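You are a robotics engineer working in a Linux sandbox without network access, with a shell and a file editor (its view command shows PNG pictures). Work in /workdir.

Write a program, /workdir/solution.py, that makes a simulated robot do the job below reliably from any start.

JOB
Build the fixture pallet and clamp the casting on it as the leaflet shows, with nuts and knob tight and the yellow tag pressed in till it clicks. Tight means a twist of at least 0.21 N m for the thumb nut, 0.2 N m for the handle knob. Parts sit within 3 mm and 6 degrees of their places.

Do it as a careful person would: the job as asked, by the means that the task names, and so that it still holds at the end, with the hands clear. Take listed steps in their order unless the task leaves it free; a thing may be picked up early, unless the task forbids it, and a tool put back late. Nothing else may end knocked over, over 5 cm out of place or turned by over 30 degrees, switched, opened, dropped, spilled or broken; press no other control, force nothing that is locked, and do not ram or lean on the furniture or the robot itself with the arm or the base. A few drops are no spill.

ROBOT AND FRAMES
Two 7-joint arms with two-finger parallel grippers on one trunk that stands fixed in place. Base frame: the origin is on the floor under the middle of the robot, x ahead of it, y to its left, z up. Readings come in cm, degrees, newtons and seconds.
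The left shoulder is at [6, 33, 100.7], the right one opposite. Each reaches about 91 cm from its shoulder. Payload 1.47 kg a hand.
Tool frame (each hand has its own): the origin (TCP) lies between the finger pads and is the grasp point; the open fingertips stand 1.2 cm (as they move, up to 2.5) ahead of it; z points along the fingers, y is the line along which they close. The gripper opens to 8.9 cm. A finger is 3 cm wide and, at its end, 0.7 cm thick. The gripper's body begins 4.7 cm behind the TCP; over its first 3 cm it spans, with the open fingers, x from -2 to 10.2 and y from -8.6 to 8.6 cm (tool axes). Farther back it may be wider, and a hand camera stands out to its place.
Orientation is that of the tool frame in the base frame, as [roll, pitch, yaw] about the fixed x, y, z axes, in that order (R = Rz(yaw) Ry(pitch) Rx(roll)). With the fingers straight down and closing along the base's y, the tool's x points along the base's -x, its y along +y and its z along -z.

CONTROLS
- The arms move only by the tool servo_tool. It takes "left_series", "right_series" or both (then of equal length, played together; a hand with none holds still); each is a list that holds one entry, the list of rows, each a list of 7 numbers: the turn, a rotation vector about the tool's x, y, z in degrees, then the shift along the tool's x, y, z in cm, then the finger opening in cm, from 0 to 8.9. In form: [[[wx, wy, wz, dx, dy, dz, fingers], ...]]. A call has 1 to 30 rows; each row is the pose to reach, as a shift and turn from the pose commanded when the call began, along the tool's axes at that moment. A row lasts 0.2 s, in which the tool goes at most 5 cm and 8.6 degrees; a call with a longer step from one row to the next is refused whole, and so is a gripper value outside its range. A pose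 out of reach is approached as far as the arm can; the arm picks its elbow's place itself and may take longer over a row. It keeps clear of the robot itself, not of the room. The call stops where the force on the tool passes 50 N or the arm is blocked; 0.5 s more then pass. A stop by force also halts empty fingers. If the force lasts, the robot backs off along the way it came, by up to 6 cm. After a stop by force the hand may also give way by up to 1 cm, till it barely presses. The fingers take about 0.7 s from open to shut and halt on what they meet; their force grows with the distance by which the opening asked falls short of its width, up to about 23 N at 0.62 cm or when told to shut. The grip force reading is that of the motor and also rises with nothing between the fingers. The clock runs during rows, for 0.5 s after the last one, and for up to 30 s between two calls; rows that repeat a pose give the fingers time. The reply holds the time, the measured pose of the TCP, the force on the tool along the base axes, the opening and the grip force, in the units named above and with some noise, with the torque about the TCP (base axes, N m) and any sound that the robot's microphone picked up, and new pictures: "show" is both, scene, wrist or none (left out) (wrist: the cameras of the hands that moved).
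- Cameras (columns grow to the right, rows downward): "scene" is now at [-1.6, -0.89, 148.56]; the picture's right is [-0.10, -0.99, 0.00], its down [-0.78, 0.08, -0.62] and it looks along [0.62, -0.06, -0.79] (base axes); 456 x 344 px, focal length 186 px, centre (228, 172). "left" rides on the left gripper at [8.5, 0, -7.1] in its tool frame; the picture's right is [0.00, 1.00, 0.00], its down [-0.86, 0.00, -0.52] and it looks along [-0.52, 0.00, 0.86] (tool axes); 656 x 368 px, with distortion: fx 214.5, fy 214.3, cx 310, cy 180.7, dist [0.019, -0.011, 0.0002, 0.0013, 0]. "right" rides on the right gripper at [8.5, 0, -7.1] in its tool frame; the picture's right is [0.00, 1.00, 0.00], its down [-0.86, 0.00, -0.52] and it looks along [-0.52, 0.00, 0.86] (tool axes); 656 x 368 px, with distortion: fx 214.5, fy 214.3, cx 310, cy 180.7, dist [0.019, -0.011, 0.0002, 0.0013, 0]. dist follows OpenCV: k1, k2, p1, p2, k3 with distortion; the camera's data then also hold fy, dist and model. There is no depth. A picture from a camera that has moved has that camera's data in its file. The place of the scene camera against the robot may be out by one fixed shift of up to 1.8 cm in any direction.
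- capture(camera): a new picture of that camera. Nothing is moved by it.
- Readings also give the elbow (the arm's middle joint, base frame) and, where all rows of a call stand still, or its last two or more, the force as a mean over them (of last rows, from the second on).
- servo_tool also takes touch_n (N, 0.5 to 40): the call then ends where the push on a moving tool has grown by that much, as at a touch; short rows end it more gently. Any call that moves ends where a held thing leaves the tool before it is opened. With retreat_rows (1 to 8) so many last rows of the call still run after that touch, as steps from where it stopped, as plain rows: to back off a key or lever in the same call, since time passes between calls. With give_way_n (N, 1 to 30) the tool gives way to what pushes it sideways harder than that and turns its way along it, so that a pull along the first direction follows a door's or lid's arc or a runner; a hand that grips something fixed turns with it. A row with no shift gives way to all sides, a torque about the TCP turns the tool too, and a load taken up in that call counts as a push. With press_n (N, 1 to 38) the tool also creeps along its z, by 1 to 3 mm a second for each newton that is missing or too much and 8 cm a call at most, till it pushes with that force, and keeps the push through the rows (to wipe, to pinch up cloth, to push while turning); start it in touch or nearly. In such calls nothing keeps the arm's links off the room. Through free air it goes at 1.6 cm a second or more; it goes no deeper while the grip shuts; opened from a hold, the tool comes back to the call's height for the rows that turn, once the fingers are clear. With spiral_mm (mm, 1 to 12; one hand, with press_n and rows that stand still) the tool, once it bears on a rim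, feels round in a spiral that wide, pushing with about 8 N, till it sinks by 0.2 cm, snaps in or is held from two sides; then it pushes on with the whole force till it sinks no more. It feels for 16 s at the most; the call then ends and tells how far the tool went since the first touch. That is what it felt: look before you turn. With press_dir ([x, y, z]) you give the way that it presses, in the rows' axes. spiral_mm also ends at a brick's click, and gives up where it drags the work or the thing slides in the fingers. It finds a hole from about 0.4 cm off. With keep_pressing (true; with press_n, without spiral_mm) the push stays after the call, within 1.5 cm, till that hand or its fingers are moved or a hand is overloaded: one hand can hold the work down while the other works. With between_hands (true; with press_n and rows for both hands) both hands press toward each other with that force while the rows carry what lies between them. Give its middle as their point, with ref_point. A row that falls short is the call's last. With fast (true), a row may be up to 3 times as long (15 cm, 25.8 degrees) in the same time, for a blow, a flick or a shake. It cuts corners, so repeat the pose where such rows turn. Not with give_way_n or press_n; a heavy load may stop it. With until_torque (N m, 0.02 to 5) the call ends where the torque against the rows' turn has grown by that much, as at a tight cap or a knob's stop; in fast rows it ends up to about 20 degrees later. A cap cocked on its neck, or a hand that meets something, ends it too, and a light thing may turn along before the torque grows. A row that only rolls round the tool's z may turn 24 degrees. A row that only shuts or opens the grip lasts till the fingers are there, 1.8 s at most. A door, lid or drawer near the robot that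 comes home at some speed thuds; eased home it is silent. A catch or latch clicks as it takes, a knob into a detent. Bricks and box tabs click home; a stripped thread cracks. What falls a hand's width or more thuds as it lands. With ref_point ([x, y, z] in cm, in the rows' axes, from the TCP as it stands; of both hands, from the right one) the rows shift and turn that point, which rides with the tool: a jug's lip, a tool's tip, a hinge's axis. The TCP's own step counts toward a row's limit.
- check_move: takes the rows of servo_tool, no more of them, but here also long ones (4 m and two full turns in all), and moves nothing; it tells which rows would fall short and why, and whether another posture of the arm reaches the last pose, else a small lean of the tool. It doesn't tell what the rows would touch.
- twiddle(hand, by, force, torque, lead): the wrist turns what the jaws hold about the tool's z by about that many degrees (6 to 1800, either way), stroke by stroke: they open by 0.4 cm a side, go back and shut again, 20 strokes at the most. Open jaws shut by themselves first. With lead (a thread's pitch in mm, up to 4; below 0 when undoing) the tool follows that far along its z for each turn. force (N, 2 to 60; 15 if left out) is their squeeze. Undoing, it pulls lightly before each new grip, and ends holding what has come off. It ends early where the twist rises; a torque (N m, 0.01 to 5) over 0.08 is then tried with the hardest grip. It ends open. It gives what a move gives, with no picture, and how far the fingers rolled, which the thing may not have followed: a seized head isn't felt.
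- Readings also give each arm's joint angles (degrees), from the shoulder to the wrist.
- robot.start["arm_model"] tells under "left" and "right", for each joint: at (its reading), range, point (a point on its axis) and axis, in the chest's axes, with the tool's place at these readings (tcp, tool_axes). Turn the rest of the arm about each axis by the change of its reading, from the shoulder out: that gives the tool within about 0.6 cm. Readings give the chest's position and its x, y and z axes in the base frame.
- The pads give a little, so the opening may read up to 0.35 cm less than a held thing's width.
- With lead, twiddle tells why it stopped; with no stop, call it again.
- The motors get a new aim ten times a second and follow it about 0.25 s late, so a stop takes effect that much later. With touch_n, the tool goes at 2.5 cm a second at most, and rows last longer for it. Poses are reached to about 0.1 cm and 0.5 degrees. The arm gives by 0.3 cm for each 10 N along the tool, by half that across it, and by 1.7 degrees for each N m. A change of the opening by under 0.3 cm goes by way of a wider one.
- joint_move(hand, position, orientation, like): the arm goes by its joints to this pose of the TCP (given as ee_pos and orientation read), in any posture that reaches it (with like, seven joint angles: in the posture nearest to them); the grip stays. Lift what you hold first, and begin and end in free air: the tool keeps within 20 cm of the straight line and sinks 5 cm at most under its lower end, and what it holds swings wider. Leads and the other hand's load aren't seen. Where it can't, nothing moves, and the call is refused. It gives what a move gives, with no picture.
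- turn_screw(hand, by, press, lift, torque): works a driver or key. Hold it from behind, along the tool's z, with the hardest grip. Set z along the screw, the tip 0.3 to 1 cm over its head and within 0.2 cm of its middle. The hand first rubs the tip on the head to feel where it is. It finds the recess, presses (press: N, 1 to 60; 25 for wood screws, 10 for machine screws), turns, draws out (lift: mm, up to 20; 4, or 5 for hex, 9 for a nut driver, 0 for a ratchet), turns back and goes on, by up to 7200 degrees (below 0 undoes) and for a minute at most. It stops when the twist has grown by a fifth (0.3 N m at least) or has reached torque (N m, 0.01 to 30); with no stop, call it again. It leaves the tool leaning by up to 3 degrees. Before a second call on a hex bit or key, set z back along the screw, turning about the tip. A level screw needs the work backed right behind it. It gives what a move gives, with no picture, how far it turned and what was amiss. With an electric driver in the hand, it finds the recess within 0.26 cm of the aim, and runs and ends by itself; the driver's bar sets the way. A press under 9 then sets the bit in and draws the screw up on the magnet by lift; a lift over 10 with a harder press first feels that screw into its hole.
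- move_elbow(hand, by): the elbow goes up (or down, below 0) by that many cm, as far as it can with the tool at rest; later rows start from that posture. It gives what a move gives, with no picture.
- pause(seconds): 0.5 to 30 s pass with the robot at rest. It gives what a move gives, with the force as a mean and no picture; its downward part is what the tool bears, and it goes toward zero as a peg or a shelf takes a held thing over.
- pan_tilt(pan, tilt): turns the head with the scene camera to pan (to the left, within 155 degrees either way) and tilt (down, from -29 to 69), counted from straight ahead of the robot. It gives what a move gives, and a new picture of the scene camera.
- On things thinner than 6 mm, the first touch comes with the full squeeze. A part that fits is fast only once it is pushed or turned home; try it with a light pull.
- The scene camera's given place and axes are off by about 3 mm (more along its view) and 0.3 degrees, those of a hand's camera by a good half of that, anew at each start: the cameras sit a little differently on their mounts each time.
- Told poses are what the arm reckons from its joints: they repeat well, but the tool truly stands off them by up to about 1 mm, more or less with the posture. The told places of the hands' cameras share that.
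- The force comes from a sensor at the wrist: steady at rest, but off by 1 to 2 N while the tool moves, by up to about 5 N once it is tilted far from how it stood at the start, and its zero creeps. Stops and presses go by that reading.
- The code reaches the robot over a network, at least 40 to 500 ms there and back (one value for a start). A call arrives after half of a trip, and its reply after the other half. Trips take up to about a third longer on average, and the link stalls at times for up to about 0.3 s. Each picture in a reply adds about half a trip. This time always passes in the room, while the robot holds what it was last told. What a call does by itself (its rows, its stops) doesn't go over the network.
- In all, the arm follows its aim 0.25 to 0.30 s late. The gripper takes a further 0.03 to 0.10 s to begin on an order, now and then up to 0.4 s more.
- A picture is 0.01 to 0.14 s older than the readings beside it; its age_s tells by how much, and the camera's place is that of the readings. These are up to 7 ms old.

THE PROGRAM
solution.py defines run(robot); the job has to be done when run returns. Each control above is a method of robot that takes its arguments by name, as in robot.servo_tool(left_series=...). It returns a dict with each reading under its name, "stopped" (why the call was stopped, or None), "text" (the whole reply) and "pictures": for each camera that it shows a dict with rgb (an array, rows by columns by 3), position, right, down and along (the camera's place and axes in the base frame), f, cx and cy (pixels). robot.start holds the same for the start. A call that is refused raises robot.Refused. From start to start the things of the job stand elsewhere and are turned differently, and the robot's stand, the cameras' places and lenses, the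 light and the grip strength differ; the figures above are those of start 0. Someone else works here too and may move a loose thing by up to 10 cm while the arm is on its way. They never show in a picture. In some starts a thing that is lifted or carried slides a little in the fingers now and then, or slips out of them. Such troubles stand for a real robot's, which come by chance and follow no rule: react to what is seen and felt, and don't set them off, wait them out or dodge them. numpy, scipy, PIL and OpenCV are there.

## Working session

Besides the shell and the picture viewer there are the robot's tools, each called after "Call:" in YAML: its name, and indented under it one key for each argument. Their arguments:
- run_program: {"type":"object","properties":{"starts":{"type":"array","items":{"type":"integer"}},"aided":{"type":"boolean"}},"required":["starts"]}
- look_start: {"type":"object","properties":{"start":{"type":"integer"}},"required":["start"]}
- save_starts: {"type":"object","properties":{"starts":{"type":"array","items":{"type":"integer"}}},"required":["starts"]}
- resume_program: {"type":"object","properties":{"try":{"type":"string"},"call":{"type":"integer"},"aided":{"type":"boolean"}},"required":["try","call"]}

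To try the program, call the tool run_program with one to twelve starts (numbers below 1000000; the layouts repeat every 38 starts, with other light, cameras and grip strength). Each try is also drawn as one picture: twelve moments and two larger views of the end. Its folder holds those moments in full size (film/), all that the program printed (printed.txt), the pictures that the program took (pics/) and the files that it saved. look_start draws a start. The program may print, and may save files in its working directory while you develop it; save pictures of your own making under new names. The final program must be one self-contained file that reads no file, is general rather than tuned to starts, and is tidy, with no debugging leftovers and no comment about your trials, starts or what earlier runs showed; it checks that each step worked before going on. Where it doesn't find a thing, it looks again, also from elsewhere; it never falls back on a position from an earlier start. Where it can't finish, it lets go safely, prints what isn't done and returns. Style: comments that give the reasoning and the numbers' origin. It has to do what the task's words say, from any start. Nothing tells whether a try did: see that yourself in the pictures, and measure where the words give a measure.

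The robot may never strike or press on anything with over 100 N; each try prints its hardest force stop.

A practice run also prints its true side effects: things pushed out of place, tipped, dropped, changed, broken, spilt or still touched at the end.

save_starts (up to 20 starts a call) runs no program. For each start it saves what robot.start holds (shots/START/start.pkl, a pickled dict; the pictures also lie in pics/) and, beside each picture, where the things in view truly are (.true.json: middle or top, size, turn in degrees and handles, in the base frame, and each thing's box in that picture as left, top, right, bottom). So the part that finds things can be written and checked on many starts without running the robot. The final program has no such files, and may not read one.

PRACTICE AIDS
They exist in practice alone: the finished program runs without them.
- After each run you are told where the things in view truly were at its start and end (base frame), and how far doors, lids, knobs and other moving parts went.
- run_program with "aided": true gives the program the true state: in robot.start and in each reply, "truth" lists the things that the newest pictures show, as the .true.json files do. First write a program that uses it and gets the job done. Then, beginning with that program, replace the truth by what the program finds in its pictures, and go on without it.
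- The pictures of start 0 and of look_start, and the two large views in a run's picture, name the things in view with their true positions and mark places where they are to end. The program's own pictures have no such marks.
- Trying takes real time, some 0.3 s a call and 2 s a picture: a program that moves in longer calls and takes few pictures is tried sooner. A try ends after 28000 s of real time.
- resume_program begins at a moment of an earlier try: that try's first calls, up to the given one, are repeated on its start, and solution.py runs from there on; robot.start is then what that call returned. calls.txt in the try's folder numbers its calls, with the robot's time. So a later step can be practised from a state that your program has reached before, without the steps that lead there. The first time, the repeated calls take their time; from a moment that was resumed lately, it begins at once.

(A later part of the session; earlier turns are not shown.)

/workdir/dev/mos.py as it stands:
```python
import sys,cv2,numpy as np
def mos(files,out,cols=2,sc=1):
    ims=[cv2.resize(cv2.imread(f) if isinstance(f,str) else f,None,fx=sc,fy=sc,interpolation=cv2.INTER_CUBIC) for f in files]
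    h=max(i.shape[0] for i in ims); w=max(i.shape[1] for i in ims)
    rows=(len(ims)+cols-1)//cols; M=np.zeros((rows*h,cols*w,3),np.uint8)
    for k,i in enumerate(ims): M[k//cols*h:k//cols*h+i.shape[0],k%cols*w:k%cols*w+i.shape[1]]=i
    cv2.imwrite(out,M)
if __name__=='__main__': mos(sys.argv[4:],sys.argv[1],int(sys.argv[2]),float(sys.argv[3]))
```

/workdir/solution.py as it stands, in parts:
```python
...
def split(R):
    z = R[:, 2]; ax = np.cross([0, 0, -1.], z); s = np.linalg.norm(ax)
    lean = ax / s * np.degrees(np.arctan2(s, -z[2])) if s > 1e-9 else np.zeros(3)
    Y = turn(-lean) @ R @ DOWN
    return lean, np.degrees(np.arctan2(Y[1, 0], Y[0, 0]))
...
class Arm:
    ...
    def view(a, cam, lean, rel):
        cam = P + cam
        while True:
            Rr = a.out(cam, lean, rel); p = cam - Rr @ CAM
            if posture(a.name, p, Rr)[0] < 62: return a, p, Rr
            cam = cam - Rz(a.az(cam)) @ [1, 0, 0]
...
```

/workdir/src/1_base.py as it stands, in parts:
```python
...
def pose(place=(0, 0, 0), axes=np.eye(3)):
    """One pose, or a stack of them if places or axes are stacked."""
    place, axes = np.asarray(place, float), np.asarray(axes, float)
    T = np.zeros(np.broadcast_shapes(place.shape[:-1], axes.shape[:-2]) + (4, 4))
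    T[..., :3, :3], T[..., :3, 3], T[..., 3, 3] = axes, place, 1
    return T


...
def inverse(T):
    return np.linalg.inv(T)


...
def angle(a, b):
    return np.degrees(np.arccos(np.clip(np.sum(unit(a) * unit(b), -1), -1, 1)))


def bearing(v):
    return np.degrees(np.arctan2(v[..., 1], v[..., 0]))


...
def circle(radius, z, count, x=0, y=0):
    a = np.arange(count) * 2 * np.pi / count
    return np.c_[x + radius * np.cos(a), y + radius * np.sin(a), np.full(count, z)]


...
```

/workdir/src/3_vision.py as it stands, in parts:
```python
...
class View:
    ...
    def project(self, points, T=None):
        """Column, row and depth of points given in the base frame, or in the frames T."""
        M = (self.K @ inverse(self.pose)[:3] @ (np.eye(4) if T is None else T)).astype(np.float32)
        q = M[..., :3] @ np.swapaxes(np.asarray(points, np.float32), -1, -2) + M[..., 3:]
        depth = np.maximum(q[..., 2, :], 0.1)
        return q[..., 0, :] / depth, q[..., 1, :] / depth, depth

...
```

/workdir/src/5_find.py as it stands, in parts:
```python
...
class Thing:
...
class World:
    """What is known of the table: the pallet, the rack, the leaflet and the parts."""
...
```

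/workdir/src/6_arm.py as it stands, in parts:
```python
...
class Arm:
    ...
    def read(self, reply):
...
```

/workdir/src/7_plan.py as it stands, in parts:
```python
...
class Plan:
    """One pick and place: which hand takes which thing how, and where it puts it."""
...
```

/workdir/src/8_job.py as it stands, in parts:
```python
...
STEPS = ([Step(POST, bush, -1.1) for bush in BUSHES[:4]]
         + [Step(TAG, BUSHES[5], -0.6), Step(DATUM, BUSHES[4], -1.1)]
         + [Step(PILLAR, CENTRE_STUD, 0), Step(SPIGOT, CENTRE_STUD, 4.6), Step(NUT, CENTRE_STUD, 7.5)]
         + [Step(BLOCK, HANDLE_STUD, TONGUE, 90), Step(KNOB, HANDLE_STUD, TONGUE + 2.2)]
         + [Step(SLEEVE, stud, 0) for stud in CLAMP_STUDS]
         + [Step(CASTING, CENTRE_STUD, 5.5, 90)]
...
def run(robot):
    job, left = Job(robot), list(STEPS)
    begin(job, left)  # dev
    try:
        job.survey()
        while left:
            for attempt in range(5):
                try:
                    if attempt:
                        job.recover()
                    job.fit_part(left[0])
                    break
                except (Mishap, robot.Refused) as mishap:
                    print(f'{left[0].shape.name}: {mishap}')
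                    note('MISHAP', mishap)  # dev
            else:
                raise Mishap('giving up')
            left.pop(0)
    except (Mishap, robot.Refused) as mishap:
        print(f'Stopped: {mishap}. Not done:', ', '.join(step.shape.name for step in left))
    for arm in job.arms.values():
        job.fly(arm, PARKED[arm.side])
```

```bash
cd /workdir && cat dev/lib.py dev/t12.py dev/t14.py; ls runs | tail -30; cat runs/010_start14/printed.txt | head -60; head -20 runs/010_start14/calls.txt
```

```text
import glob, json, pickle, sys, time, os
sys.path.insert(0,'/workdir/dev')
for f in sorted(glob.glob('/workdir/src/[0-9]*.py')): exec(compile(open(f).read(), f, 'exec'))
from mos import mos
np.set_printoptions(precision=2, suppress=True, linewidth=200)
def loadpic(path):
    d=json.load(open(path.replace('.png','.json'))); d['rgb']=cv2.imread(path)[:,:,::-1].copy(); return d
def draw(shape,T,view,half=None,size=240,col=(255,0,255),gamma=.8):
    u,v,d=view.project(T[None,:3,3]); half=half or (shape.radius*1.35+.3)*view.K[0,0]/d[0]
    s=size/2/half; A=np.array([[s,0,size/2-s*u[0]],[0,s,size/2-s*v[0]]])
    im=cv2.warpAffine(view.rgb[:,:,::-1],A,(size,size),flags=cv2.INTER_CUBIC); im=(255*(im/255.)**gamma).astype(np.uint8)
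    if col:
        TT,E=shape.facing(T[None],view.eye); E=shape.outlines[E]; u,v,_=view.project(E[...,:3],TT); vis=np.abs(E[...,3:]).sum(-1)
        for a,b,w in zip(u[0],v[0],vis[0]):
            if w: cv2.circle(im,(int((a*s+A[0,2])*16),int((b*s+A[1,2])*16)),16,col,-1,cv2.LINE_AA,4)
    return im
def label(im,t): cv2.putText(im,t,(2,12),0,.42,(0,0,0),3); cv2.putText(im,t,(2,12),0,.42,(0,255,255),1); return im
RUNS=sorted(glob.glob('/workdir/runs/011_*'))+sorted(glob.glob('/workdir/runs/008_*'))
def survey_data(run):
    views={s:[View(loadpic(f),opening=8.9) for f in sorted(glob.glob(f'{run}/pics/*_{s}.png'))[1:]] for s in ('left','right')}
    scene=View(loadpic(sorted(glob.glob(f'{run}/pics/*_scene.png'))[-1]))
    truth=pickle.load(open(f'{run}/truth.pkl','rb')) if os.path.exists(f'{run}/truth.pkl') else []
    return views,scene,truth
def calibrated(run):
    views,scene,truth=survey_data(run); f=f'{run}/cal.pkl'
    if not os.path.exists(f):
        P,err,n=calibrate(views,rough_pallet(scene)); pickle.dump((P,err,{s:views[s][0].mount for s in views}),open(f,'wb'))
    P,err,m=pickle.load(open(f,'rb'))
    for s in views:
        for v in views[s]: v.mount=m[s]
    return views,scene,truth,P,err
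KINDS={s.name:s for s in (POST,TAG,DATUM,PILLAR,SPIGOT,NUT,BLOCK,KNOB,SLEEVE,CASTING,FINGER,WASHER)}
def best_views(views,p,n=4):
    vs=[v for v in views if v.sees(p)[0]]
    return sorted(vs,key=lambda v:np.linalg.norm(v.eye-p))[:n]
def plane_pic(views,T,w,h,s):
    """median picture of the rectangle +-w/2 (x, rows) by +-h/2 (y, columns) in frame T"""
    a=-(np.arange(int(w*s))+.5)/s+w/2; b=-(np.arange(int(h*s))+.5)/s+h/2
    P=apply(T,grid(a,b,[0])); st=[]
    for v in views:
        u,w_,d=v.project(P); u=u.reshape(len(a),-1); w_=w_.reshape(len(a),-1)
        im=sample(v.rgb,u,w_).astype(np.float32); ok=(sample(v.free*255,u,w_)>250)&(d.reshape(len(a),-1)>3); im[~ok]=np.nan; st.append(im)
    import warnings; warnings.simplefilter('ignore')
    return np.nan_to_num(np.nanmedian(st,0))[:,:,::-1].astype(np.uint8).copy()
def ticks(im,w,h,s,st=5):
    for x in np.arange(-100,100,st):
        r=int((w/2-x)*s); c=int((h/2-x)*s)
        cv2.line(im,(0,r),(im.shape[1],r),(0,200,0)); cv2.putText(im,str(x),(0,r-1),0,.4,(255,0,255))
        cv2.line(im,(c,0),(c,im.shape[0]),(0,200,0)); cv2.putText(im,str(x),(c,10),0,.4,(255,0,255))
    return im
"""offline planner test: plays the whole job on the survey data with ideal moves"""
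from lib import *
cv2.setNumThreads(1)
class A: pass
def one(run):
    views,scene,truth,P,err=calibrated(run); W=World(P); W.rack,W.leaflet=pickle.load(open(run+'/fix.pkl','rb'))
    for th,(n,T,m,l) in zip(W.things,pickle.load(open(run+'/found.pkl','rb'))): th.pose,th.merit,th.leaning=T,m,l
    arms={s:A() for s in SIDES}
    for s in SIDES: arms[s].at=PARKED[s]; arms[s].side=s
    J=Job.__new__(Job); J.world=W; J.arms=arms
    out=f'{run[-7:]} P={P[:2,3].round(0)}: '; t0=time.time()
    for st in STEPS:
        seat=P@st.seat; pl=Planner(W,arms,st.shape,raised(seat,st.drop),st.lift,st.screwed)
        things=[t for t in W.things if t.shape is st.shape and not t.placed and t.pose is not None]
        out+=' '+st.shape.name.split()[-1][:4]+':'
        if not things: out+='NONE'; continue
        for hop in range(4):
            p=pl.best(things)
            if not np.isfinite(p.cost): out+=f'INF(goal {pl.at_goal.min():.1f}, start {[float(pl.at_start(t)[1].min().round(1)) for t in things]} {[t.place.round(1).tolist() for t in things]})'; break
            out+=f'{p.side[0]}{p.cost:.1f}'
            a,b=angle(p.grasp[:3,2],-Z),angle((p.goal@inverse(p.hold))[:3,2],-Z)
            if a>1 or b>1: out+=f'[{a:.0f},{b:.0f}]'
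            p.thing.pose=p.goal; p.thing.leaning=False; things=[p.thing]
            if p.final: break
            out+='>'
        p.thing.pose=seat; p.thing.placed=True
        if st.screwed:
            try:
                arm,tool,stroke=J.screwing_grip(p.thing,seat,arms[p.side]); out+=f'({arm.side[0]}{stroke}@{angle(tool[:3,2],-Z):.0f})'
            except Mishap as m: out+='(NOSCREW)'
    return out+f' {time.time()-t0:.0f}s'
if __name__=='__main__':
    from multiprocessing import Pool
    with Pool(2) as p:
        for o in p.imap(one,RUNS if len(sys.argv)<2 else [r for r in RUNS if r.split('start')[1] in sys.argv[1:]]): print(o)
"""why is a thing not graspable / what are the cheapest grips"""
from lib import *
def setup(n):
    run=[r for r in RUNS if r.split('start')[1]==str(n)][0]
    P=pickle.load(open(run+'/cal.pkl','rb'))[0]; W=World(P); W.rack,W.leaflet=pickle.load(open(run+'/fix.pkl','rb'))
    for th,(n,T,m,l) in zip(W.things,pickle.load(open(run+'/found.pkl','rb'))): th.pose,th.merit,th.leaning=T,m,l
    return W
def hmap(W,c,half=16,s=3):
    h=W.heights(); i,j=int(c[0]/CELL),int((c[1]+100)/CELL); n=int(half/CELL)
    im=h[i-n:i+n,j-n:j+n][::-1,::-1]; im=cv2.applyColorMap(np.clip((im-TABLE)*16,0,255).astype(np.uint8),cv2.COLORMAP_TURBO)
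    return cv2.resize(im,None,fx=s,fy=s,interpolation=0)
002_start1
004_start0
005_start14
006_start14
007_start14
008_start0
008_start23
008_start32
008_start5
009_start14
010_start14
011_start1
011_start11
011_start12
011_start21
011_start22
011_start24
011_start3
011_start33
011_start4
011_start6
011_start8
011_start9
start: t=252.9 p=[47.97  6.11 88.21] F=[-3.   0.6  3.4] T=[-0.08  0.02 -0.03] gap=2.73 grip=28.0 j7=45.1 
turn: t=254.0 p=[47.96  6.06 88.19] F=[-2.2  1.1  1.8] T=[-0.02  0.08  0.01] gap=2.73 grip=27.8 j7=82.8 
turn: t=255.0 p=[47.92  6.   88.17] F=[-3.9  1.3  3.6] T=[-0.12  0.02  0.02] gap=2.73 grip=28.0 j7=120.6 
turn: t=256.2 p=[47.88  6.01 88.16] F=[-5.1  0.1  3.1] T=[-0.05  0.03  0.03] gap=2.73 grip=28.1 j7=158.8 
turn: t=260.1 p=[47.89  6.02 88.21] F=[-3.1  1.2  3.7] T=[-0.1   0.07 -0.02] gap=2.73 grip=27.0 j7=-142.9 
twiddle {'by': 720, 'lead': 1.25, 'torque': 0.3} real 109: t=300.2 p=[47.86  6.08 88.01] F=[ 0.1  0.  -0.2] T=[ 0.    0.01 -0.01] gap=4.12 grip=0.0 j7=28.1 fingers rolled: 720.0 | strokes: 5
twiddle {'by': 1800, 'lead': 1.25, 'torque': 0.3} real 156: t=363.6 p=[47.93  6.11 87.67] F=[ 0.4 -0.2 -0.1] T=[ 0.03  0.07 -0.01] gap=4.12 grip=0.2 j7=162.2 fingers rolled: 1040.0 | strokes: 7
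down: t=374.2 p=[50.44 51.14 77.29] F=[ 0.  -0.3 -0.1] T=[0.06 0.   0.  ] gap=3.44 grip=0.1 j7=-25.5 
grip: t=375.4 p=[50.35 51.1  77.37] F=[-0.8 -1.3  0.4] T=[-0.45  0.05 -0.04] gap=1.71 grip=28.2 j7=-26.7 
up1: t=377.1 p=[50.4  51.02 78.29] F=[-0.5 -2.4 -0.4] T=[-0.52  0.02 -0.06] gap=1.55 grip=28.1 j7=-26.5 
up6: t=379.4 p=[50.46 51.14 83.36] F=[-0.1 -0.5 -5.1] T=[0.48 0.02 0.01] gap=1.55 grip=27.9 j7=-24.1 
held: t=384.9 p=[50.45 51.14 83.36] F=[-0.1 -0.3 -4.8] T=[0.41 0.02 0.01] gap=1.55 grip=27.9 j7=-24.2 
down: t=397.3 p=[50.44 51.07 77.51] F=[ 0.1 -0.9  2.1] T=[-0.6   0.05  0.11] gap=1.55 grip=28.3 j7=-28.0 
grip: t=408.1 p=[32.67 37.24 76.74] F=[-0.5  0.1  0.9] T=[0.13 0.06 0.01] gap=4.8 grip=27.5 j7=-81.5 
over: t=415.0 p=[32.81  6.11 83.22] F=[-0.1 -0.3 -2.6] T=[0.05 0.01 0.  ] gap=4.8 grip=28.1 j7=-47.0 
touch (seat 79.55): t=416.7 p=[32.85  6.06 82.21] F=[-0.2 -0.7 -2.6] T=[ 0.1  -0.02 -0.01] gap=4.8 grip=27.9 j7=-46.1 stopped in row 6 (left hand): the force on the tool changed by as much as was asked
press: t=418.1 p=[32.85  5.99 82.19] F=[-3.2  0.5  5.9] T=[ 0.14 -0.11  0.01] gap=4.8 grip=27.9 j7=-45.6 
grip: t=430.4 p=[30.11 51.68 77.7 ] F=[-0.4 -0.7  0.1] T=[ 0.06 -0.01  0.  ] gap=2.67 grip=28.2 j7=-34.5 
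over: t=436.8 p=[32.86  5.84 85.07] F=[-2.3  0.   5.7] T=[ 0.08  0.05 -0.01] gap=2.67 grip=27.9 j7=37.0 
touch (seat 83.87): t=437.9 p=[32.85  5.88 85.07] F=[-0.4 -1.3 -0.1] T=[ 0.07  0.   -0.01] gap=2.67 grip=27.9 j7=36.9 stopped in row 2 (left hand): the force on the tool changed by as much as was asked
press: t=439.3 p=[32.85  6.04 85.1 ] F=[-0.9 -0.9  2.6] T=[ 0.05 -0.01 -0.02] gap=2.67 grip=27.5 j7=36.6 
twiddle {'by': 1800, 'lead': 1.25, 'torque': 0.3} real 53: t=459.4 p=[33.03  6.2  84.89] F=[ 0.1 -0.3 -0.3] T=[ 0.04  0.02 -0.01] gap=0.0 grip=22.3 j7=28.1 fingers rolled: 190.0 | strokes: 2 | stopped: the grip shut on nothing
1 4.6 s servo_tool
2 5.9 s servo_tool
3 6.0 s capture
4 8.7 s servo_tool
5 13.4 s servo_tool
6 14.4 s servo_tool
7 15.3 s servo_tool
8 16.7 s servo_tool
9 17.9 s servo_tool
10 18.9 s servo_tool
11 20.2 s servo_tool
12 21.6 s servo_tool
13 24.4 s servo_tool
14 24.5 s capture
15 24.7 s capture
16 29.0 s servo_tool
17 30.6 s servo_tool
18 32.8 s servo_tool
19 34.0 s servo_tool
20 36.2 s servo_tool
```

```bash
cd /workdir && cat dev/mos.py && cat > dev/footer.py <<'EOF'


# ================================================================ development only
import base64, os, pickle, time, traceback, zlib
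np.set_printoptions(precision=2, suppress=True, linewidth=200)
DEV = dict(n=0, t=0.0, snaps=[], sheet=0, mishaps=0, job=None, real=time.time(), cpu=time.process_time())
SHAPES = {s.name: s for s in RESTS}
Thing.__repr__ = lambda t: f'<{t.shape.name} ' + ('?' if t.pose is None else f'{t.place} z{t.pose[:3, 2]} yaw {bearing(t.pose[:3, 0]):.0f} m{t.merit:.2f}' + ' lean' * t.leaning + ' placed' * t.placed) + '>'
World.__repr__ = lambda w: '\n    '.join([f'rack {None if w.rack is None else (w.rack[:3, 3], bearing(w.rack[:3, 0]))} leaflet {w.leaflet[:3, 3]}'] + [repr(t) for t in w.things])
Plan.__repr__ = lambda p: f'{p.thing} {p.side} cost {p.cost:.1f} ' + (f'final {p.final} lean {angle(p.grasp[:3, 2], -Z):.0f}->{angle((p.goal @ inverse(p.hold))[:3, 2], -Z):.0f} w {p.width} hold {p.hold[:3, 3]} goal {p.goal[:3, 3]}' if np.isfinite(p.cost) else '')


class Spy:
    def __init__(self, robot):
        self.robot, self.start, self.Refused = robot, robot.start, robot.Refused

    def __getattr__(self, name):
        def call(**k):
            short = {a: (f'{len(b[0])}rows last {np.round(b[0][-1], 2).tolist()}' if a.endswith('series') else b) for a, b in k.items() if b != 'none'}
            try:
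                r = getattr(self.robot, name)(**k)
            except Exception as e:
                note('REFUSED', name, short, e)
                raise
            DEV['n'] += 1
            DEV['t'] = r.get('time_s', DEV['t'])
            sides = [s for s in SIDES if s + '_series' in k or k.get('hand') == s]
            text = ' | '.join(l for l in r['text'].splitlines() if not l.startswith(('left_', 'right_', 'time_s', 'chest', 'head')))
            with open('calls.log', 'a') as f:
                f.write(f"{DEV['n']} t={DEV['t']} real={time.time() - DEV['real']:.0f} {name} {short} " + ' '.join(
                    f"p={r[s + '_ee_pos']} o={r[s + '_orientation']} F={r[s + '_force']} T={r[s + '_torque']} gap={r[s + '_finger_gap']} j={r[s + '_joint angles']}" for s in sides) + f' {text}\n')
            return r
        return call


def note(*a):
    with open('notes.txt', 'a') as f:
        f.write(f"[{DEV['n']} {DEV['t']:.0f}s cpu{time.process_time() - DEV['cpu']:.0f}] " + ' '.join(f'{x:.2f}' if isinstance(x, float) else str(x) for x in a) + '\n')
    if a[0] == 'MISHAP':
        DEV['mishaps'] += 1
        if DEV['mishaps'] >= CONFIG.get('mishaps', 99):
            raise SystemError('too many mishaps')


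def snap(text, shape, T, view, size=200):
    k = DEV['sheet'] * 40 + len(DEV['snaps'])
    note(f'  snap{k}', shape.name, text)
    u, v, d = view.project(T[None, :3, 3])
    half = (shape.radius * 1.3 + .8) * view.K[0, 0] / d[0]
    s = size / 2 / half
    A = np.array([[s, 0, size / 2 - s * u[0]], [0, s, size / 2 - s * v[0]]])
    im = (255 * (cv2.warpAffine(view.rgb[:, :, ::-1], A, (size, size), flags=cv2.INTER_CUBIC) / 255.) ** .8).astype(np.uint8)
    TT, E = shape.facing(T[None], view.eye)
    E = shape.outlines[E]
    u, v, _ = view.project(E[..., :3], TT)
    for a, b, w in zip(u[0], v[0], np.abs(E[..., 3:]).sum(-1)[0]):
        if w:
            cv2.circle(im, (int((a * s + A[0, 2]) * 16), int((b * s + A[1, 2]) * 16)), 12, (255, 0, 255), -1, cv2.LINE_AA, 4)
    for c, w in (((0, 0, 0), 3), ((0, 255, 255), 1)):
        cv2.putText(im, f"{k} c{DEV['n']} {' '.join(text.split()[:2])}", (2, 12), 0, .42, c, w)
    DEV['snaps'].append(im)
    ims = DEV['snaps'] + [0 * im] * (-len(DEV['snaps']) % 8)
    cv2.imwrite(f"snaps{DEV['sheet']}.jpg", np.vstack([np.hstack(ims[i:i + 8]) for i in range(0, len(ims), 8)]), [cv2.IMWRITE_JPEG_QUALITY, 92])
    if len(DEV['snaps']) == 40:
        DEV['snaps'], DEV['sheet'] = [], DEV['sheet'] + 1


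def checkpoint(job, step):
    w = job.world
    state = dict(n=DEV['n'], step=STEPS.index(step), pallet=w.pallet, rack=w.rack, leaflet=w.leaflet,
                 things=[{k: v for k, v in vars(t).items() if k not in ('shape', 'views')} for t in w.things],
                 arms={s: (a.mount, a.error, a.aim, a.opening) for s, a in job.arms.items()})
    pickle.dump(state, open(f"state{state['step']:02d}.pkl", 'wb'))
    note(f"=== step {state['step']} {step.shape.name} real {time.time() - DEV['real']:.0f}")


def restore(job, state):
    job.world = w = World(state['pallet'])
    w.rack, w.leaflet, DEV['n'] = state['rack'], state['leaflet'], state['n']
    for t, d in zip(w.things, state['things']):
        vars(t).update(d)
    for s, a in job.arms.items():
        a.mount, a.error, a.aim, a.opening = state['arms'][s]
        a.read(a.reply)


def begin(job, left):
    DEV['job'] = job
    if 'steps' in CONFIG:
        left[:] = [STEPS[i] for i in CONFIG['steps']]
    if 'state' in CONFIG:
        state = pickle.loads(zlib.decompress(base64.b64decode(CONFIG['state'])))
        left[:] = [s for s in left if STEPS.index(s) >= state['step']]
        job.survey = lambda: restore(job, state)


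_run = run


def run(robot):
    try:
        _run(Spy(robot))
    except Exception:
        note('CRASH', traceback.format_exc())
        print(traceback.format_exc()[-600:])
    note('END real', time.time() - DEV['real'])
    print(f"sim {DEV['t']:.0f} real {time.time() - DEV['real']:.0f} cpu {time.process_time() - DEV['cpu']:.0f} calls {DEV['n']}")
EOF
cat > dev/build.py <<'EOF'
"""build.py final | build.py [steps=0,1,2] [mishaps=3] [state=runs/x/state05.pkl] [extra=file.py]"""
import sys, glob, base64, zlib, pickle
src=''.join(open(f).read() for f in sorted(glob.glob('/workdir/src/[0-9]*.py')))
if sys.argv[1:]==['final']:
    src=''.join(l for l in src.splitlines(True) if not l.rstrip().endswith('# dev'))
else:
    c=dict(a.split('=') for a in sys.argv[1:]); C={}
    if 'steps' in c:
        C['steps']=[i for p in c['steps'].split(',') for i in range(int(p.split('-')[0]),int(p.split('-')[-1])+1)]
    if 'mishaps' in c: C['mishaps']=int(c['mishaps'])
    if 'state' in c:
        b=open(c['state'],'rb').read(); C['state']=base64.b64encode(zlib.compress(b)).decode(); print('resume at call',pickle.loads(b)['n'])
    src+=f'\nCONFIG = {C!r}\n'+open('/workdir/dev/footer.py').read()
    if 'extra' in c: src+=open(c['extra']).read()
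compile(src,'s','exec'); open('/workdir/solution.py','w').write(src); print(len(src.splitlines()),'lines')
EOF
python - <<'EOF'
import re
p='/workdir/src/8_job.py'; s=open(p).read()
s=s.replace("""        while left:
            for attempt""","""        while left:
            checkpoint(job, left[0])  # dev
            for attempt""")
open(p,'w').write(s)
EOF
python dev/build.py mishaps=4; OPENBLAS_NUM_THREADS=1 python -c "
import time;t=time.time();exec(open('solution.py').read());print(time.time()-t)"; ls shots | head -50; python -m pyflakes solution.py 2>&1 | head
```

```text
import sys,cv2,numpy as np
def mos(files,out,cols=2,sc=1):
    ims=[cv2.resize(cv2.imread(f) if isinstance(f,str) else f,None,fx=sc,fy=sc,interpolation=cv2.INTER_CUBIC) for f in files]
    h=max(i.shape[0] for i in ims); w=max(i.shape[1] for i in ims)
    rows=(len(ims)+cols-1)//cols; M=np.zeros((rows*h,cols*w,3),np.uint8)
    for k,i in enumerate(ims): M[k//cols*h:k//cols*h+i.shape[0],k%cols*w:k%cols*w+i.shape[1]]=i
    cv2.imwrite(out,M)
if __name__=='__main__': mos(sys.argv[4:],sys.argv[1],int(sys.argv[2]),float(sys.argv[3]))
1951 lines
1.2038416862487793
0
1
10
11
12
13
14
15
16
17
18
19
2
20
21
22
23
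24
25
26
27
28
29
3
30
31
32
33
34
35
36
37
38
39
4
5
6
7
8
9
python3.13: No module named pyflakes
```

Call:
run_program:
  starts: [4,8,12,23]

```text
start 4: the program did not end by itself; ended at 35 s after 11 calls; force stops 0; side effects: none; picture: runs/012_start4/film.png
truly, at the start (base frame, cm): rest post middle [41.4, 9.0, 77.3], turned -45.0 degrees; rest post middle [57.8, -37.4, 77.3], turned 15.0 degrees; rest post middle [66.9, -1.2, 77.3], turned -127.0 degrees; rest post middle [63.5, -29.0, 77.8], turned -90.0 degrees; centre pillar middle [50.1, -36.2, 76.3], turned 149.0 degrees; locating spigot middle [48.0, 30.0, 75.5], turned -31.0 degrees; datum ball middle [81.8, -19.8, 76.7], turned 10.0 degrees; handle block middle [58.3, 50.8, 75.1], turned 7.0 degrees; casting middle [67.9, 33.7, 75.7], turned -93.0 degrees; clamp sleeve middle [71.0, -22.0, 80.1], turned -90.0 degrees; clamp finger middle [50.9, -5.1, 76.1], turned 38.0 degrees; clamp washer middle [47.5, -22.0, 76.6], turned -90.0 degrees; clamp sleeve middle [71.0, -29.0, 80.1], turned -90.0 degrees; clamp finger middle [55.8, -28.1, 76.1], turned -1.0 degrees; clamp washer middle [47.5, -29.0, 76.6], turned -90.0 degrees; thumb nut middle [75.6, -22.9, 75.3], turned 71.0 degrees
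truly, at the end (base frame, cm): rest post middle [41.4, 9.0, 77.3], turned -45.0 degrees; rest post middle [66.9, -1.2, 77.3], turned -127.0 degrees; rest post middle [63.5, -29.0, 77.8], turned -90.0 degrees; centre pillar middle [50.1, -36.2, 76.3], turned 149.0 degrees; locating spigot middle [48.0, 30.0, 75.5], turned -31.0 degrees; datum ball middle [81.8, -19.8, 76.7], turned 10.0 degrees; handle block middle [58.3, 50.8, 75.1], turned 7.0 degrees; casting middle [67.9, 33.7, 75.7], turned -93.0 degrees; clamp sleeve middle [71.0, -22.0, 80.1], turned -90.0 degrees; clamp finger middle [50.9, -5.1, 76.1], turned 38.0 degrees; clamp washer middle [47.5, -22.0, 76.6], turned -90.0 degrees; clamp sleeve middle [71.0, -29.0, 80.1], turned -90.0 degrees; clamp finger middle [55.8, -28.1, 76.1], turned -1.0 degrees; clamp washer middle [47.5, -29.0, 76.6], turned -90.0 degrees; thumb nut middle [75.6, -22.9, 75.3], turned 71.0 degrees; thumb nut middle [74.2, -34.2, 74.8], turned -51.0 degrees

start 8: the program ran to its end; ended at 166 s after 60 calls; force stops 0; side effects: none; picture: runs/012_start8/film.png
truly, at the start (base frame, cm): rest post middle [36.9, -4.5, 77.3], turned 102.0 degrees; rest post middle [76.5, -5.3, 77.3], turned -58.0 degrees; rest post middle [58.3, -46.6, 75.1], turned 177.0 degrees; rest post middle [71.7, -12.9, 77.3], turned 49.0 degrees; centre pillar middle [52.9, -10.8, 75.8], turned 4.0 degrees; locating spigot middle [47.1, 19.1, 75.5], turned 6.0 degrees; datum ball middle [74.7, -40.7, 76.7], turned -67.0 degrees; handle block middle [47.3, 35.3, 75.1], turned -119.0 degrees; casting middle [64.9, 31.0, 75.7], turned -86.0 degrees; clamp sleeve middle [66.0, -32.0, 80.1], turned -90.0 degrees; clamp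 finger middle [46.0, -12.4, 74.5], turned -177.0 degrees; clamp washer middle [42.5, -32.0, 76.6], turned -90.0 degrees; clamp sleeve middle [66.0, -39.0, 80.1], turned -90.0 degrees; clamp finger middle [50.2, -44.9, 74.5], turned 50.0 degrees; clamp washer middle [42.5, -39.0, 76.6], turned -90.0 degrees; thumb nut middle [71.7, -28.8, 74.8], turned 21.0 degrees
truly, at the end (base frame, cm): rest post middle [65.4, 5.0, 79.4], turned -2.0 degrees; rest post middle [76.5, -5.3, 77.3], turned -58.0 degrees; rest post middle [58.3, -46.6, 75.1], turned 177.0 degrees; rest post middle [65.4, -3.0, 79.4], turned 3.0 degrees; centre pillar middle [52.9, -10.8, 75.8], turned 4.0 degrees; locating spigot middle [47.1, 19.1, 75.5], turned 6.0 degrees; handle block middle [47.3, 35.3, 75.1], turned -119.0 degrees; casting middle [64.9, 31.0, 75.7], turned -86.0 degrees; clamp sleeve middle [66.0, -32.0, 80.1], turned -90.0 degrees; clamp finger middle [46.0, -12.4, 74.5], turned -177.0 degrees; clamp washer middle [42.5, -32.0, 76.6], turned -90.0 degrees; clamp sleeve middle [66.0, -39.0, 80.1], turned -90.0 degrees; clamp finger middle [50.2, -44.9, 74.5], turned 50.0 degrees; clamp washer middle [42.5, -39.0, 76.6], turned -90.0 degrees; thumb nut middle [49.6, -35.8, 76.4], turned 44.0 degrees; thumb nut middle [43.0, -45.0, 74.8], turned 17.0 degrees
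solution.py:1442: RuntimeWarning: invalid value encountered in multiply
  cost += 4 * ramp(-np.min([angle(eyes - place, v.eye - place) for v in seen] + [90 + 0 * cost], 0), -45, 0)
rest post: a place is out of sight
rest post: a place is out of sight
rest post: a place is out of sight
rest post: a place is out of sight
k_at(place, [view])]
                   ~~~~~~~~~~~~^^^^^^^^^^^^^^^
  File "solution.py", line 1448, in look_at
    raise Mishap('a place is out of sight')
<run_path>.Mishap: a place is out of sight

During handling of the above exception, another exception occurred:

Traceback (most recent call last):
  File "solution.py", line 1946, in run
    _run(Spy(robot))
    ~~~~^^^^^^^^^^^^
  File "solution.py", line 1835, in run
    note('MISHAP', mishap)  # dev
    ~~~~^^^^^^^^^^^^^^^^^^
  File "solution.py", line 1886, in note
    raise SystemError('too many mishaps')
SystemError: too many mishaps

sim 165 real 667 cpu 102 calls 60

start 12: the program did not end by itself; ended at 38 s after 11 calls; force stops 0; side effects: none; picture: runs/012_start12/film.png
truly, at the start (base frame, cm): rest post middle [35.5, 13.6, 77.3], turned -124.0 degrees; rest post middle [46.7, -42.4, 77.3], turned -47.0 degrees; rest post middle [60.9, -45.3, 77.3], turned -16.0 degrees; rest post middle [74.9, -40.6, 77.3], turned 92.0 degrees; centre pillar middle [56.7, -40.1, 76.3], turned -17.0 degrees; locating spigot middle [45.4, 22.9, 75.5], turned -155.0 degrees; datum ball middle [73.2, -29.7, 76.7], turned 24.0 degrees; handle block middle [41.5, 35.2, 75.1], turned 154.0 degrees; casting middle [66.6, 45.5, 75.7], turned 111.0 degrees; clamp sleeve middle [66.0, -27.0, 80.1], turned -90.0 degrees; clamp finger middle [52.5, -11.8, 76.1], turned -113.0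 degrees; clamp washer middle [42.5, -27.0, 76.6], turned -90.0 degrees; clamp sleeve middle [66.0, -34.0, 80.1], turned -90.0 degrees; clamp finger middle [37.3, -7.8, 74.5], turned 118.0 degrees; clamp washer middle [42.5, -34.0, 76.6], turned -90.0 degrees; thumb nut middle [62.3, -8.4, 75.4], turned -20.0 degrees
truly, at the end (base frame, cm): rest post middle [35.5, 13.6, 77.3], turned -124.0 degrees; rest post middle [46.7, -42.4, 77.3], turned -47.0 degrees; rest post middle [60.9, -45.3, 77.3], turned -16.0 degrees; rest post middle [74.9, -40.6, 77.3], turned 92.0 degrees; centre pillar middle [56.7, -40.1, 76.3], turned -17.0 degrees; locating spigot middle [45.4, 22.9, 75.5], turned -155.0 degrees; datum ball middle [73.2, -29.7, 76.7], turned 24.0 degrees; handle block middle [41.5, 35.2, 75.1], turned 154.0 degrees; casting middle [66.6, 45.5, 75.7], turned 111.0 degrees; clamp sleeve middle [66.0, -27.0, 80.1], turned -90.0 degrees; clamp finger middle [52.5, -11.8, 76.1], turned -113.0 degrees; clamp washer middle [42.5, -27.0, 76.6], turned -90.0 degrees; clamp sleeve middle [66.0, -34.0, 80.1], turned -90.0 degrees; clamp finger middle [37.3, -7.8, 74.5], turned 118.0 degrees; clamp washer middle [42.5, -34.0, 76.6], turned -90.0 degrees; thumb nut middle [62.3, -8.4, 75.4], turned -20.0 degrees

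start 23: the program ran to its end; ended at 142 s after 59 calls; force stops 0; side effects: none; picture: runs/012_start23/film.png
truly, at the start (base frame, cm): rest post middle [70.3, -15.9, 77.3], turned 3.0 degrees; rest post middle [43.4, -44.2, 77.3], turned 103.0 degrees; rest post middle [76.6, -23.6, 75.1], turned -72.0 degrees; rest post middle [67.8, -26.2, 75.1], turned 84.0 degrees; centre pillar middle [63.8, -39.6, 76.3], turned -167.0 degrees; locating spigot middle [38.4, 28.1, 75.5], turned -91.0 degrees; datum ball middle [68.8, -2.6, 76.7], turned 120.0 degrees; handle block middle [36.2, 42.3, 75.1], turned 94.0 degrees; casting middle [59.2, 44.4, 75.7], turned -17.0 degrees; clamp sleeve middle [61.0, -27.0, 80.1], turned -90.0 degrees; clamp finger middle [36.5, -8.4, 75.4], turned -95.0 degrees; clamp washer middle [37.5, -27.0, 76.6], turned -90.0 degrees; clamp sleeve middle [61.0, -34.0, 80.1], turned -90.0 degrees; clamp finger middle [67.2, -18.2, 74.5], turned -103.0 degrees; clamp washer middle [37.5, -34.0, 76.6], turned -90.0 degrees; thumb nut middle [40.4, -20.7, 76.4], turned 27.0 degrees
truly, at the end (base frame, cm): rest post middle [60.4, 2.0, 79.4], turned -57.0 degrees; rest post middle [60.4, 10.0, 79.4], turned 28.0 degrees; rest post middle [76.6, -23.6, 75.1], turned -72.0 degrees; rest post middle [67.8, -26.2, 75.1], turned 84.0 degrees; centre pillar middle [63.8, -39.6, 76.3], turned -167.0 degrees; locating spigot middle [38.4, 28.1, 75.5], turned -91.0 degrees; datum ball middle [68.8, -2.6, 76.7], turned 120.0 degrees; handle block middle [36.2, 42.3, 75.1], turned 94.0 degrees; casting middle [59.2, 44.4, 75.7], turned -17.0 degrees; clamp sleeve middle [61.0, -27.0, 80.1], turned -90.0 degrees; clamp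 finger middle [36.5, -8.4, 75.4], turned -95.0 degrees; clamp washer middle [37.5, -27.0, 76.6], turned -90.0 degrees; clamp sleeve middle [61.0, -34.0, 80.1], turned -90.0 degrees; clamp finger middle [67.2, -18.2, 74.5], turned -103.0 degrees; clamp washer middle [37.5, -34.0, 76.6], turned -90.0 degrees; thumb nut middle [40.4, -20.7, 76.4], turned 27.0 degrees
solution.py:1442: RuntimeWarning: invalid value encountered in multiply
  cost += 4 * ramp(-np.min([angle(eyes - place, v.eye - place) for v in seen] + [90 + 0 * cost], 0), -45, 0)
rest post: a place is out of sight
rest post: a place is out of sight
rest post: a place is out of sight
rest post: a place is out of sight
k_at(place, [view])]
                   ~~~~~~~~~~~~^^^^^^^^^^^^^^^
  File "solution.py", line 1448, in look_at
    raise Mishap('a place is out of sight')
<run_path>.Mishap: a place is out of sight

During handling of the above exception, another exception occurred:

Traceback (most recent call last):
  File "solution.py", line 1946, in run
    _run(Spy(robot))
    ~~~~^^^^^^^^^^^^
  File "solution.py", line 1835, in run
    note('MISHAP', mishap)  # dev
    ~~~~^^^^^^^^^^^^^^^^^^
  File "solution.py", line 1886, in note
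    raise SystemError('too many mishaps')
SystemError: too many mishaps

sim 142 real 637 cpu 91 calls 59
```

```bash
cd /workdir && for s in 4 12; do ls runs/012_start$s; cat runs/012_start$s/printed.txt; cat runs/012_start$s/calls.txt; cut -c1-150 runs/012_start$s/calls.log; cat runs/012_start$s/notes.txt; done
```

```text
calls.log
calls.txt
film
film.png
pics
printed.txt
solution.py
1 5.4 s servo_tool
2 6.6 s pan_tilt
3 8.7 s servo_tool
4 10.7 s servo_tool
5 13.1 s servo_tool
6 15.3 s servo_tool
7 19.1 s servo_tool
8 24.3 s servo_tool
9 26.9 s servo_tool
10 29.9 s servo_tool
11 35.1 s servo_tool
1 t=5.4 real=4 servo_tool {'left_series': '24rows last [-0.0, -0.16, -179.9, 2.3, 38.01, 0.39, 8.9]', 'right_series': '24rows last [0.16, 0.0, 180.0, 
2 t=6.6 real=6 pan_tilt {'pan': 0, 'tilt': 48}  
3 t=8.7 real=10 servo_tool {'left_series': '7rows last [-0.12, 0.08, -24.86, 15.55, -8.03, 12.03, 8.9]', 'right_series': '7rows last [0.3, -0.02, 5.91
4 t=10.7 real=13 servo_tool {'left_series': '6rows last [-1.26, 25.09, 5.26, 12.05, 5.6, 2.96, 8.9]', 'right_series': '6rows last [0.14, 25.1, -1.08, 
5 t=13.1 real=18 servo_tool {'left_series': '8rows last [-3.11, -25.28, 14.23, -15.91, 11.43, -10.74, 8.9]', 'right_series': '8rows last [6.14, -0.02,
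6 t=15.3 real=21 servo_tool {'left_series': '7rows last [-1.8, 20.01, 11.41, 13.03, 11.85, 2.63, 8.9]', 'right_series': '7rows last [0.89, -24.99, -3.
7 t=19.1 real=27 servo_tool {'left_series': '15rows last [-16.15, -15.15, 92.09, -1.63, 4.6, -3.28, 8.9]', 'right_series': '15rows last [-0.25, -0.22,
8 t=24.3 real=35 servo_tool {'left_series': '22rows last [-0.09, -0.41, -155.91, 10.32, 4.43, -0.02, 8.9]', 'right_series': '22rows last [-0.14, 0.23,
9 t=26.9 real=40 servo_tool {'left_series': '9rows last [0.09, 0.21, -8.4, 18.33, -18.24, -0.12, 8.9]', 'right_series': '9rows last [-9.86, 23.7, 45.0
10 t=29.9 real=45 servo_tool {'left_series': '11rows last [-0.51, 0.17, 59.87, 9.83, -14.31, 0.26, 8.9]', 'right_series': '11rows last [-12.66, -22.48
11 t=35.1 real=54 servo_tool {'left_series': '22rows last [1.73, 24.79, -6.37, 22.09, 10.05, 3.05, 8.9]', 'right_series': '22rows last [0.34, -0.36, -
calls.log
calls.txt
film
film.png
notes.txt
pics
printed.txt
solution.py
state00.pkl
1 5.5 s servo_tool
2 6.8 s pan_tilt
3 9.0 s servo_tool
4 11.3 s servo_tool
5 14.0 s servo_tool
6 16.4 s servo_tool
7 20.5 s servo_tool
8 26.0 s servo_tool
9 28.9 s servo_tool
10 32.1 s servo_tool
11 37.6 s servo_tool
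1 t=5.5 real=4 servo_tool {'left_series': '24rows last [0.0, 0.0, -179.9, 8.84, 34.76, -2.96, 8.9]', 'right_series': '24rows last [-0.0, -0.0, 180.0, 
2 t=6.8 real=6 pan_tilt {'pan': 0, 'tilt': 48}  
3 t=9.0 real=10 servo_tool {'left_series': '6rows last [0.16, 0.24, -22.5, 9.35, -3.36, 12.04, 8.9]', 'right_series': '6rows last [0.2, -0.02, 12.38, 
4 t=11.3 real=13 servo_tool {'left_series': '6rows last [-1.15, 24.78, 5.16, 12.21, 5.24, 3.02, 8.9]', 'right_series': '6rows last [0.38, 25.19, -2.21
5 t=14.0 real=18 servo_tool {'left_series': '8rows last [-3.99, -24.68, 17.21, -15.26, 11.67, -10.33, 8.9]', 'right_series': '8rows last [6.84, -0.01,
6 t=16.4 real=21 servo_tool {'left_series': '7rows last [-2.05, 19.63, 11.44, 14.09, 10.81, 2.54, 8.9]', 'right_series': '7rows last [0.73, -25.09, -2
7 t=20.5 real=27 servo_tool {'left_series': '15rows last [-16.4, -15.03, 93.95, -0.1, 5.38, -2.76, 8.9]', 'right_series': '15rows last [-0.02, -0.23, 
8 t=26.0 real=35 servo_tool {'left_series': '22rows last [0.11, -0.17, -156.16, 10.52, 5.16, 0.08, 8.9]', 'right_series': '22rows last [-0.05, 0.17, -
9 t=28.9 real=40 servo_tool {'left_series': '9rows last [-0.09, -0.11, -10.95, 15.85, -19.97, -0.02, 8.9]', 'right_series': '9rows last [-9.88, 23.74,
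10 t=32.1 real=46 servo_tool {'left_series': '11rows last [0.18, -0.1, 57.95, 8.98, -14.6, -0.09, 8.9]', 'right_series': '11rows last [-12.5, -22.87, 
11 t=37.6 real=54 servo_tool {'left_series': '22rows last [1.16, 25.08, -5.24, 22.53, 9.21, 2.91, 8.9]', 'right_series': '22rows last [0.1, -0.17, -15
[11 38s cpu82] survey [58.03  6.04 77.2 ] -0.00 {'left': array([0.02, 0.01, 0.04]), 'right': array([-0.02, -0.01, -0.07])} 17 rack (array([ 54.02, -23.46,  74.8 ]), np.float64(-0.02970536467049189)) leaflet [88.12 -4.36 87.77]
    <rest post [35.54 13.64 77.3 ] z[0. 0. 1.] yaw 0 m0.80>
    <rest post [ 46.68 -42.38  77.3 ] z[0. 0. 1.] yaw 0 m0.79>
    <rest post [ 60.92 -45.33  77.3 ] z[0. 0. 1.] yaw 0 m0.77>
    <rest post [ 74.84 -40.52  77.3 ] z[0. 0. 1.] yaw 0 m0.62>
    <thumb nut [ 72.71 -18.08  74.8 ] z[0. 0. 1.] yaw 0 m0.77>
    <thumb nut [67.15 -8.54 75.18] z[-0.02  0.7   0.71] yaw -73 m0.56 lean>
    <thumb nut [62.29 -8.38 75.4 ] z[ 0.36  0.93 -0.01] yaw 159 m0.44 lean>
    <clamp sleeve [ 66.02 -26.96  80.05] z[0. 0. 1.] yaw 0 m0.87>
    <clamp finger [ 52.55 -11.73  76.1 ] z[0. 0. 1.] yaw -113 m0.77>
    <clamp washer [ 42.5  -26.94  76.65] z[0. 0. 1.] yaw 0 m0.93>
    <clamp sleeve [ 66.02 -33.97  80.05] z[0. 0. 1.] yaw 0 m0.75>
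    <clamp finger [37.36 -7.83 74.5 ] z[0. 0. 1.] yaw 118 m0.68>
    <clamp washer [ 42.49 -33.94  76.65] z[0. 0. 1.] yaw 0 m0.92>
    <tag [ 41.45 -45.33  74.85] z[0. 0. 1.] yaw 0 m0.73>
    <datum ball [ 73.23 -29.71  76.7 ] z[0. 0. 1.] yaw 0 m0.71>
    <centre pillar [ 56.71 -40.06  76.3 ] z[0. 0. 1.] yaw 0 m0.96>
    <locating spigot [45.42 22.91 75.45] z[0. 0. 1.] yaw 0 m0.83>
    <handle block [41.57 35.23 75.1 ] z[0. 0. 1.] yaw 154 m0.81>
    <handle knob [42.38 44.35 75.55] z[0. 0. 1.] yaw 0 m0.54>
    <casting [66.66 45.52 75.7 ] z[0. 0. 1.] yaw 15 m0.96>
[11 38s cpu82] === step 0 rest post real 503cat: runs/012_start4/notes.txt: No such file or directory
```

```bash
cd /workdir && cat runs/012_start8/notes.txt | cut -c1-220 | head -120
```

```text
[11 41s cpu83] survey [57.97  0.96 77.2 ] 0.01 {'left': array([-0.02,  0.02,  0.02]), 'right': array([ 0.02, -0.02, -0.04])} 16 rack (array([ 53.95, -28.53,  74.8 ]), np.float64(-0.0725056867189495)) leaflet [88.73  9.81
    <rest post [36.88 -4.51 77.3 ] z[0. 0. 1.] yaw 0 m0.74>
    <rest post [ 71.68 -12.96  77.3 ] z[0. 0. 1.] yaw 0 m0.61>
    <rest post [76.44 -5.34 77.3 ] z[0. 0. 1.] yaw 0 m0.47>
    <rest post [ 58.23 -46.67  74.95] z[-0.05 -1.    0.  ] yaw -93 m0.43>
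    <thumb nut [ 49.55 -35.85  76.4 ] z[0. 0. 1.] yaw 0 m0.91>
    <thumb nut [ 71.65 -28.85  74.8 ] z[0. 0. 1.] yaw 0 m0.80>
    <thumb nut [ 42.94 -45.01  74.8 ] z[0. 0. 1.] yaw 0 m0.57>
    <clamp sleeve [ 65.95 -32.04  80.05] z[0. 0. 1.] yaw 0 m0.81>
    <clamp finger [ 50.1  -44.94  74.5 ] z[0. 0. 1.] yaw 50 m0.73>
    <clamp washer [ 42.46 -39.02  76.65] z[0. 0. 1.] yaw 0 m0.95>
    <clamp sleeve [ 65.95 -39.05  80.05] z[0. 0. 1.] yaw 0 m0.75>
    <clamp finger [ 45.99 -12.39  74.5 ] z[0. 0. 1.] yaw -177 m0.70>
    <clamp washer [ 42.46 -32.    76.65] z[0. 0. 1.] yaw 0 m0.92>
    <tag [ 58.24 -11.38  74.85] z[0. 0. 1.] yaw 0 m0.78>
    <datum ball [ 74.7  -40.79  76.7 ] z[0. 0. 1.] yaw 0 m0.71>
    <centre pillar [ 52.89 -10.76  75.79] z[-0.06  1.    0.02] yaw 94 m0.71 lean>
    <locating spigot [47.1  19.09 75.45] z[0. 0. 1.] yaw 0 m0.87>
    <handle block [47.21 35.24 75.1 ] z[0. 0. 1.] yaw 61 m0.75>
    <handle knob [41.13 50.32 75.55] z[0. 0. 1.] yaw 0 m0.47>
    <casting [64.89 30.99 75.7 ] z[0. 0. 1.] yaw 22 m1.06>
[11 41s cpu83] === step 0 rest post real 514
[11 41s cpu84] plan <rest post [36.88 -4.51 77.3 ] z[0. 0. 1.] yaw 0 m0.74> right cost 0.6 final True lean 15->15 w 2.1 hold [-0.21  0.    1.87] goal [65.36  4.97 79.4 ]
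[13 48s cpu85]   snap0 rest post look 0.44 was 0.74 [-0.13 -0.01  0.  ]
[13 48s cpu85] plan <rest post [36.75 -4.52 77.3 ] z[0. 0. 1.] yaw 0 m0.74> right cost 0.4 final True lean 15->15 w 2.1 hold [-0.21  0.    2.17] goal [65.36  4.97 79.4 ]
[19 61s cpu85] gripped 2.08 [ 0.07  0.05 -0.05]
[19 61s cpu85]   snap1 rest post hold 0.31 [ 0.06 -0.    0.03] -1.1
[21 69s cpu85]   snap2 rest post hold 0.56 [-0.01 -0.    0.08] -0.2
[21 69s cpu85]   bush 1 [-0.05 -0.01  0.  ] 0.27
[21 69s cpu85]   bush 4 [-0.05 -0.03  0.  ] 0.21
[25 77s cpu85]   insert peck [0. 0.] left 0.17 of 1.10 [0.02 0.03] [0.3 1.1 1.6]
[28 84s cpu85]   snap3 rest post seated 0.70 [0.02 0.01 0.04] 0.0
[28 84s cpu85] fitted rest post 0.17 0.04
[28 84s cpu85] === step 1 rest post real 570
[28 84s cpu86] plan <rest post [ 71.68 -12.96  77.3 ] z[0. 0. 1.] yaw 0 m0.61> right cost 0.4 final True lean 15->15 w 2.1 hold [-0.21  0.    2.17] goal [65.37 -3.03 79.4 ]
[29 88s cpu86]   snap4 rest post look 0.71 was 0.61 [-0.02 -0.05  0.  ]
[29 88s cpu86] plan <rest post [ 71.66 -13.02  77.3 ] z[0. 0. 1.] yaw 0 m0.61> right cost 0.3 final True lean 15->15 w 2.1 hold [-0.21  0.    2.17] goal [65.37 -3.03 79.4 ]
[35 100s cpu86] gripped 2.08 [-0.06  0.07  0.02]
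[35 100s cpu87]   snap5 rest post hold 0.50 [-0.11  0.    0.02] -0.4
[37 107s cpu87]   snap6 rest post hold 0.36 [-0.22 -0.    0.19] -0.1
[37 107s cpu87]   bush 1 [ 0.01 -0.03  0.  ] 1.00
[37 107s cpu87]   bush 4 [-0.02 -0.03  0.  ] 0.42
[41 115s cpu87]   insert peck [0. 0.] left 0.25 of 1.10 [ 0.13 -0.02] [ 0.8 -0.4  2.5]
[45 124s cpu87]   snap7 rest post seated 0.68 [ 0.16 -0.08  0.44] 0.0
[45 124s cpu87] MISHAP a place is out of sight
[49 130s cpu91] plan <rest post [65.37 -3.03 79.4 ] z[0. 0. 1.] yaw 0 m0.61> left cost inf 
[49 130s cpu92] plan <clamp finger [ 50.1  -44.94  74.5 ] z[0. 0. 1.] yaw 50 m0.73> right cost 4.5 final False lean 0->0 w 1.8 hold [ 0.5 -0.   2.2] goal [38.92 15.14 74.5 ]
[50 139s cpu92]   snap8 clamp finger look 0.80 was 0.73 [-0.03  0.01  0.  ]
[50 139s cpu92] MISHAP a place is out of sight
[54 145s cpu97] plan <rest post [65.37 -3.03 79.4 ] z[0. 0. 1.] yaw 0 m0.61> left cost inf 
[54 145s cpu97] plan <clamp finger [ 50.1  -44.94  74.5 ] z[0. 0. 1.] yaw 50 m0.73> right cost 4.0 final False lean 0->0 w 1.8 hold [ 0.5 -0.   2.2] goal [38.92 15.14 74.5 ]
[55 153s cpu98]   snap9 clamp finger look 0.82 was 0.73 [-0.03  0.03  0.  ]
[55 153s cpu98] MISHAP a place is out of sight
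[59 159s cpu101] plan <rest post [65.37 -3.03 79.4 ] z[0. 0. 1.] yaw 0 m0.61> left cost inf 
[59 159s cpu102] plan <clamp finger [ 50.1  -44.94  74.5 ] z[0. 0. 1.] yaw 50 m0.73> right cost 4.0 final False lean 0->0 w 1.8 hold [ 0.5 -0.   2.2] goal [38.92 15.14 74.5 ]
[60 165s cpu102]   snap10 clamp finger look 0.81 was 0.73 [-0.04  0.02  0.  ]
[60 165s cpu102] MISHAP a place is out of sight
[60 165s cpu102] CRASH Traceback (most recent call last):
  File "solution.py", line 1831, in run
    job.fit_part(left[0])
    ~~~~~~~~~~~~^^^^^^^^^
  File "solution.py", line 1770, in fit_part
    plan = self.fetch(planner, things)
  File "solution.py", line 1539, in fetch
    self.make_room(things)
    ~~~~~~~~~~~~~~^^^^^^^^
  File "solution.py", line 1562, in make_room
    self.set_down(self.fetch(planner, [other]))
                  ~~~~~~~~~~^^^^^^^^^^^^^^^^^^
  File "solution.py", line 1550, in fetch
    self.confirm(thing, arm.view())
    ~~~~~~~~~~~~^^^^^^^^^^^^^^^^^^^
  File "solution.py", line 1473, in confirm
    views = [view, self.look_at(place, [view])]
                   ~~~~~~~~~~~~^^^^^^^^^^^^^^^
  File "solution.py", line 1448, in look_at
    raise Mishap('a place is out of sight')
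<run_path>.Mishap: a place is out of sight

During handling of the above exception, another exception occurred:

Traceback (most recent call last):
  File "solution.py", line 1946, in run
    _run(Spy(robot))
    ~~~~^^^^^^^^^^^^
  File "solution.py", line 1835, in run
    note('MISHAP', mishap)  # dev
    ~~~~^^^^^^^^^^^^^^^^^^
  File "solution.py", line 1886, in note
    raise SystemError('too many mishaps')
SystemError: too many mishaps

[60 165s cpu102] END real 666.80
```

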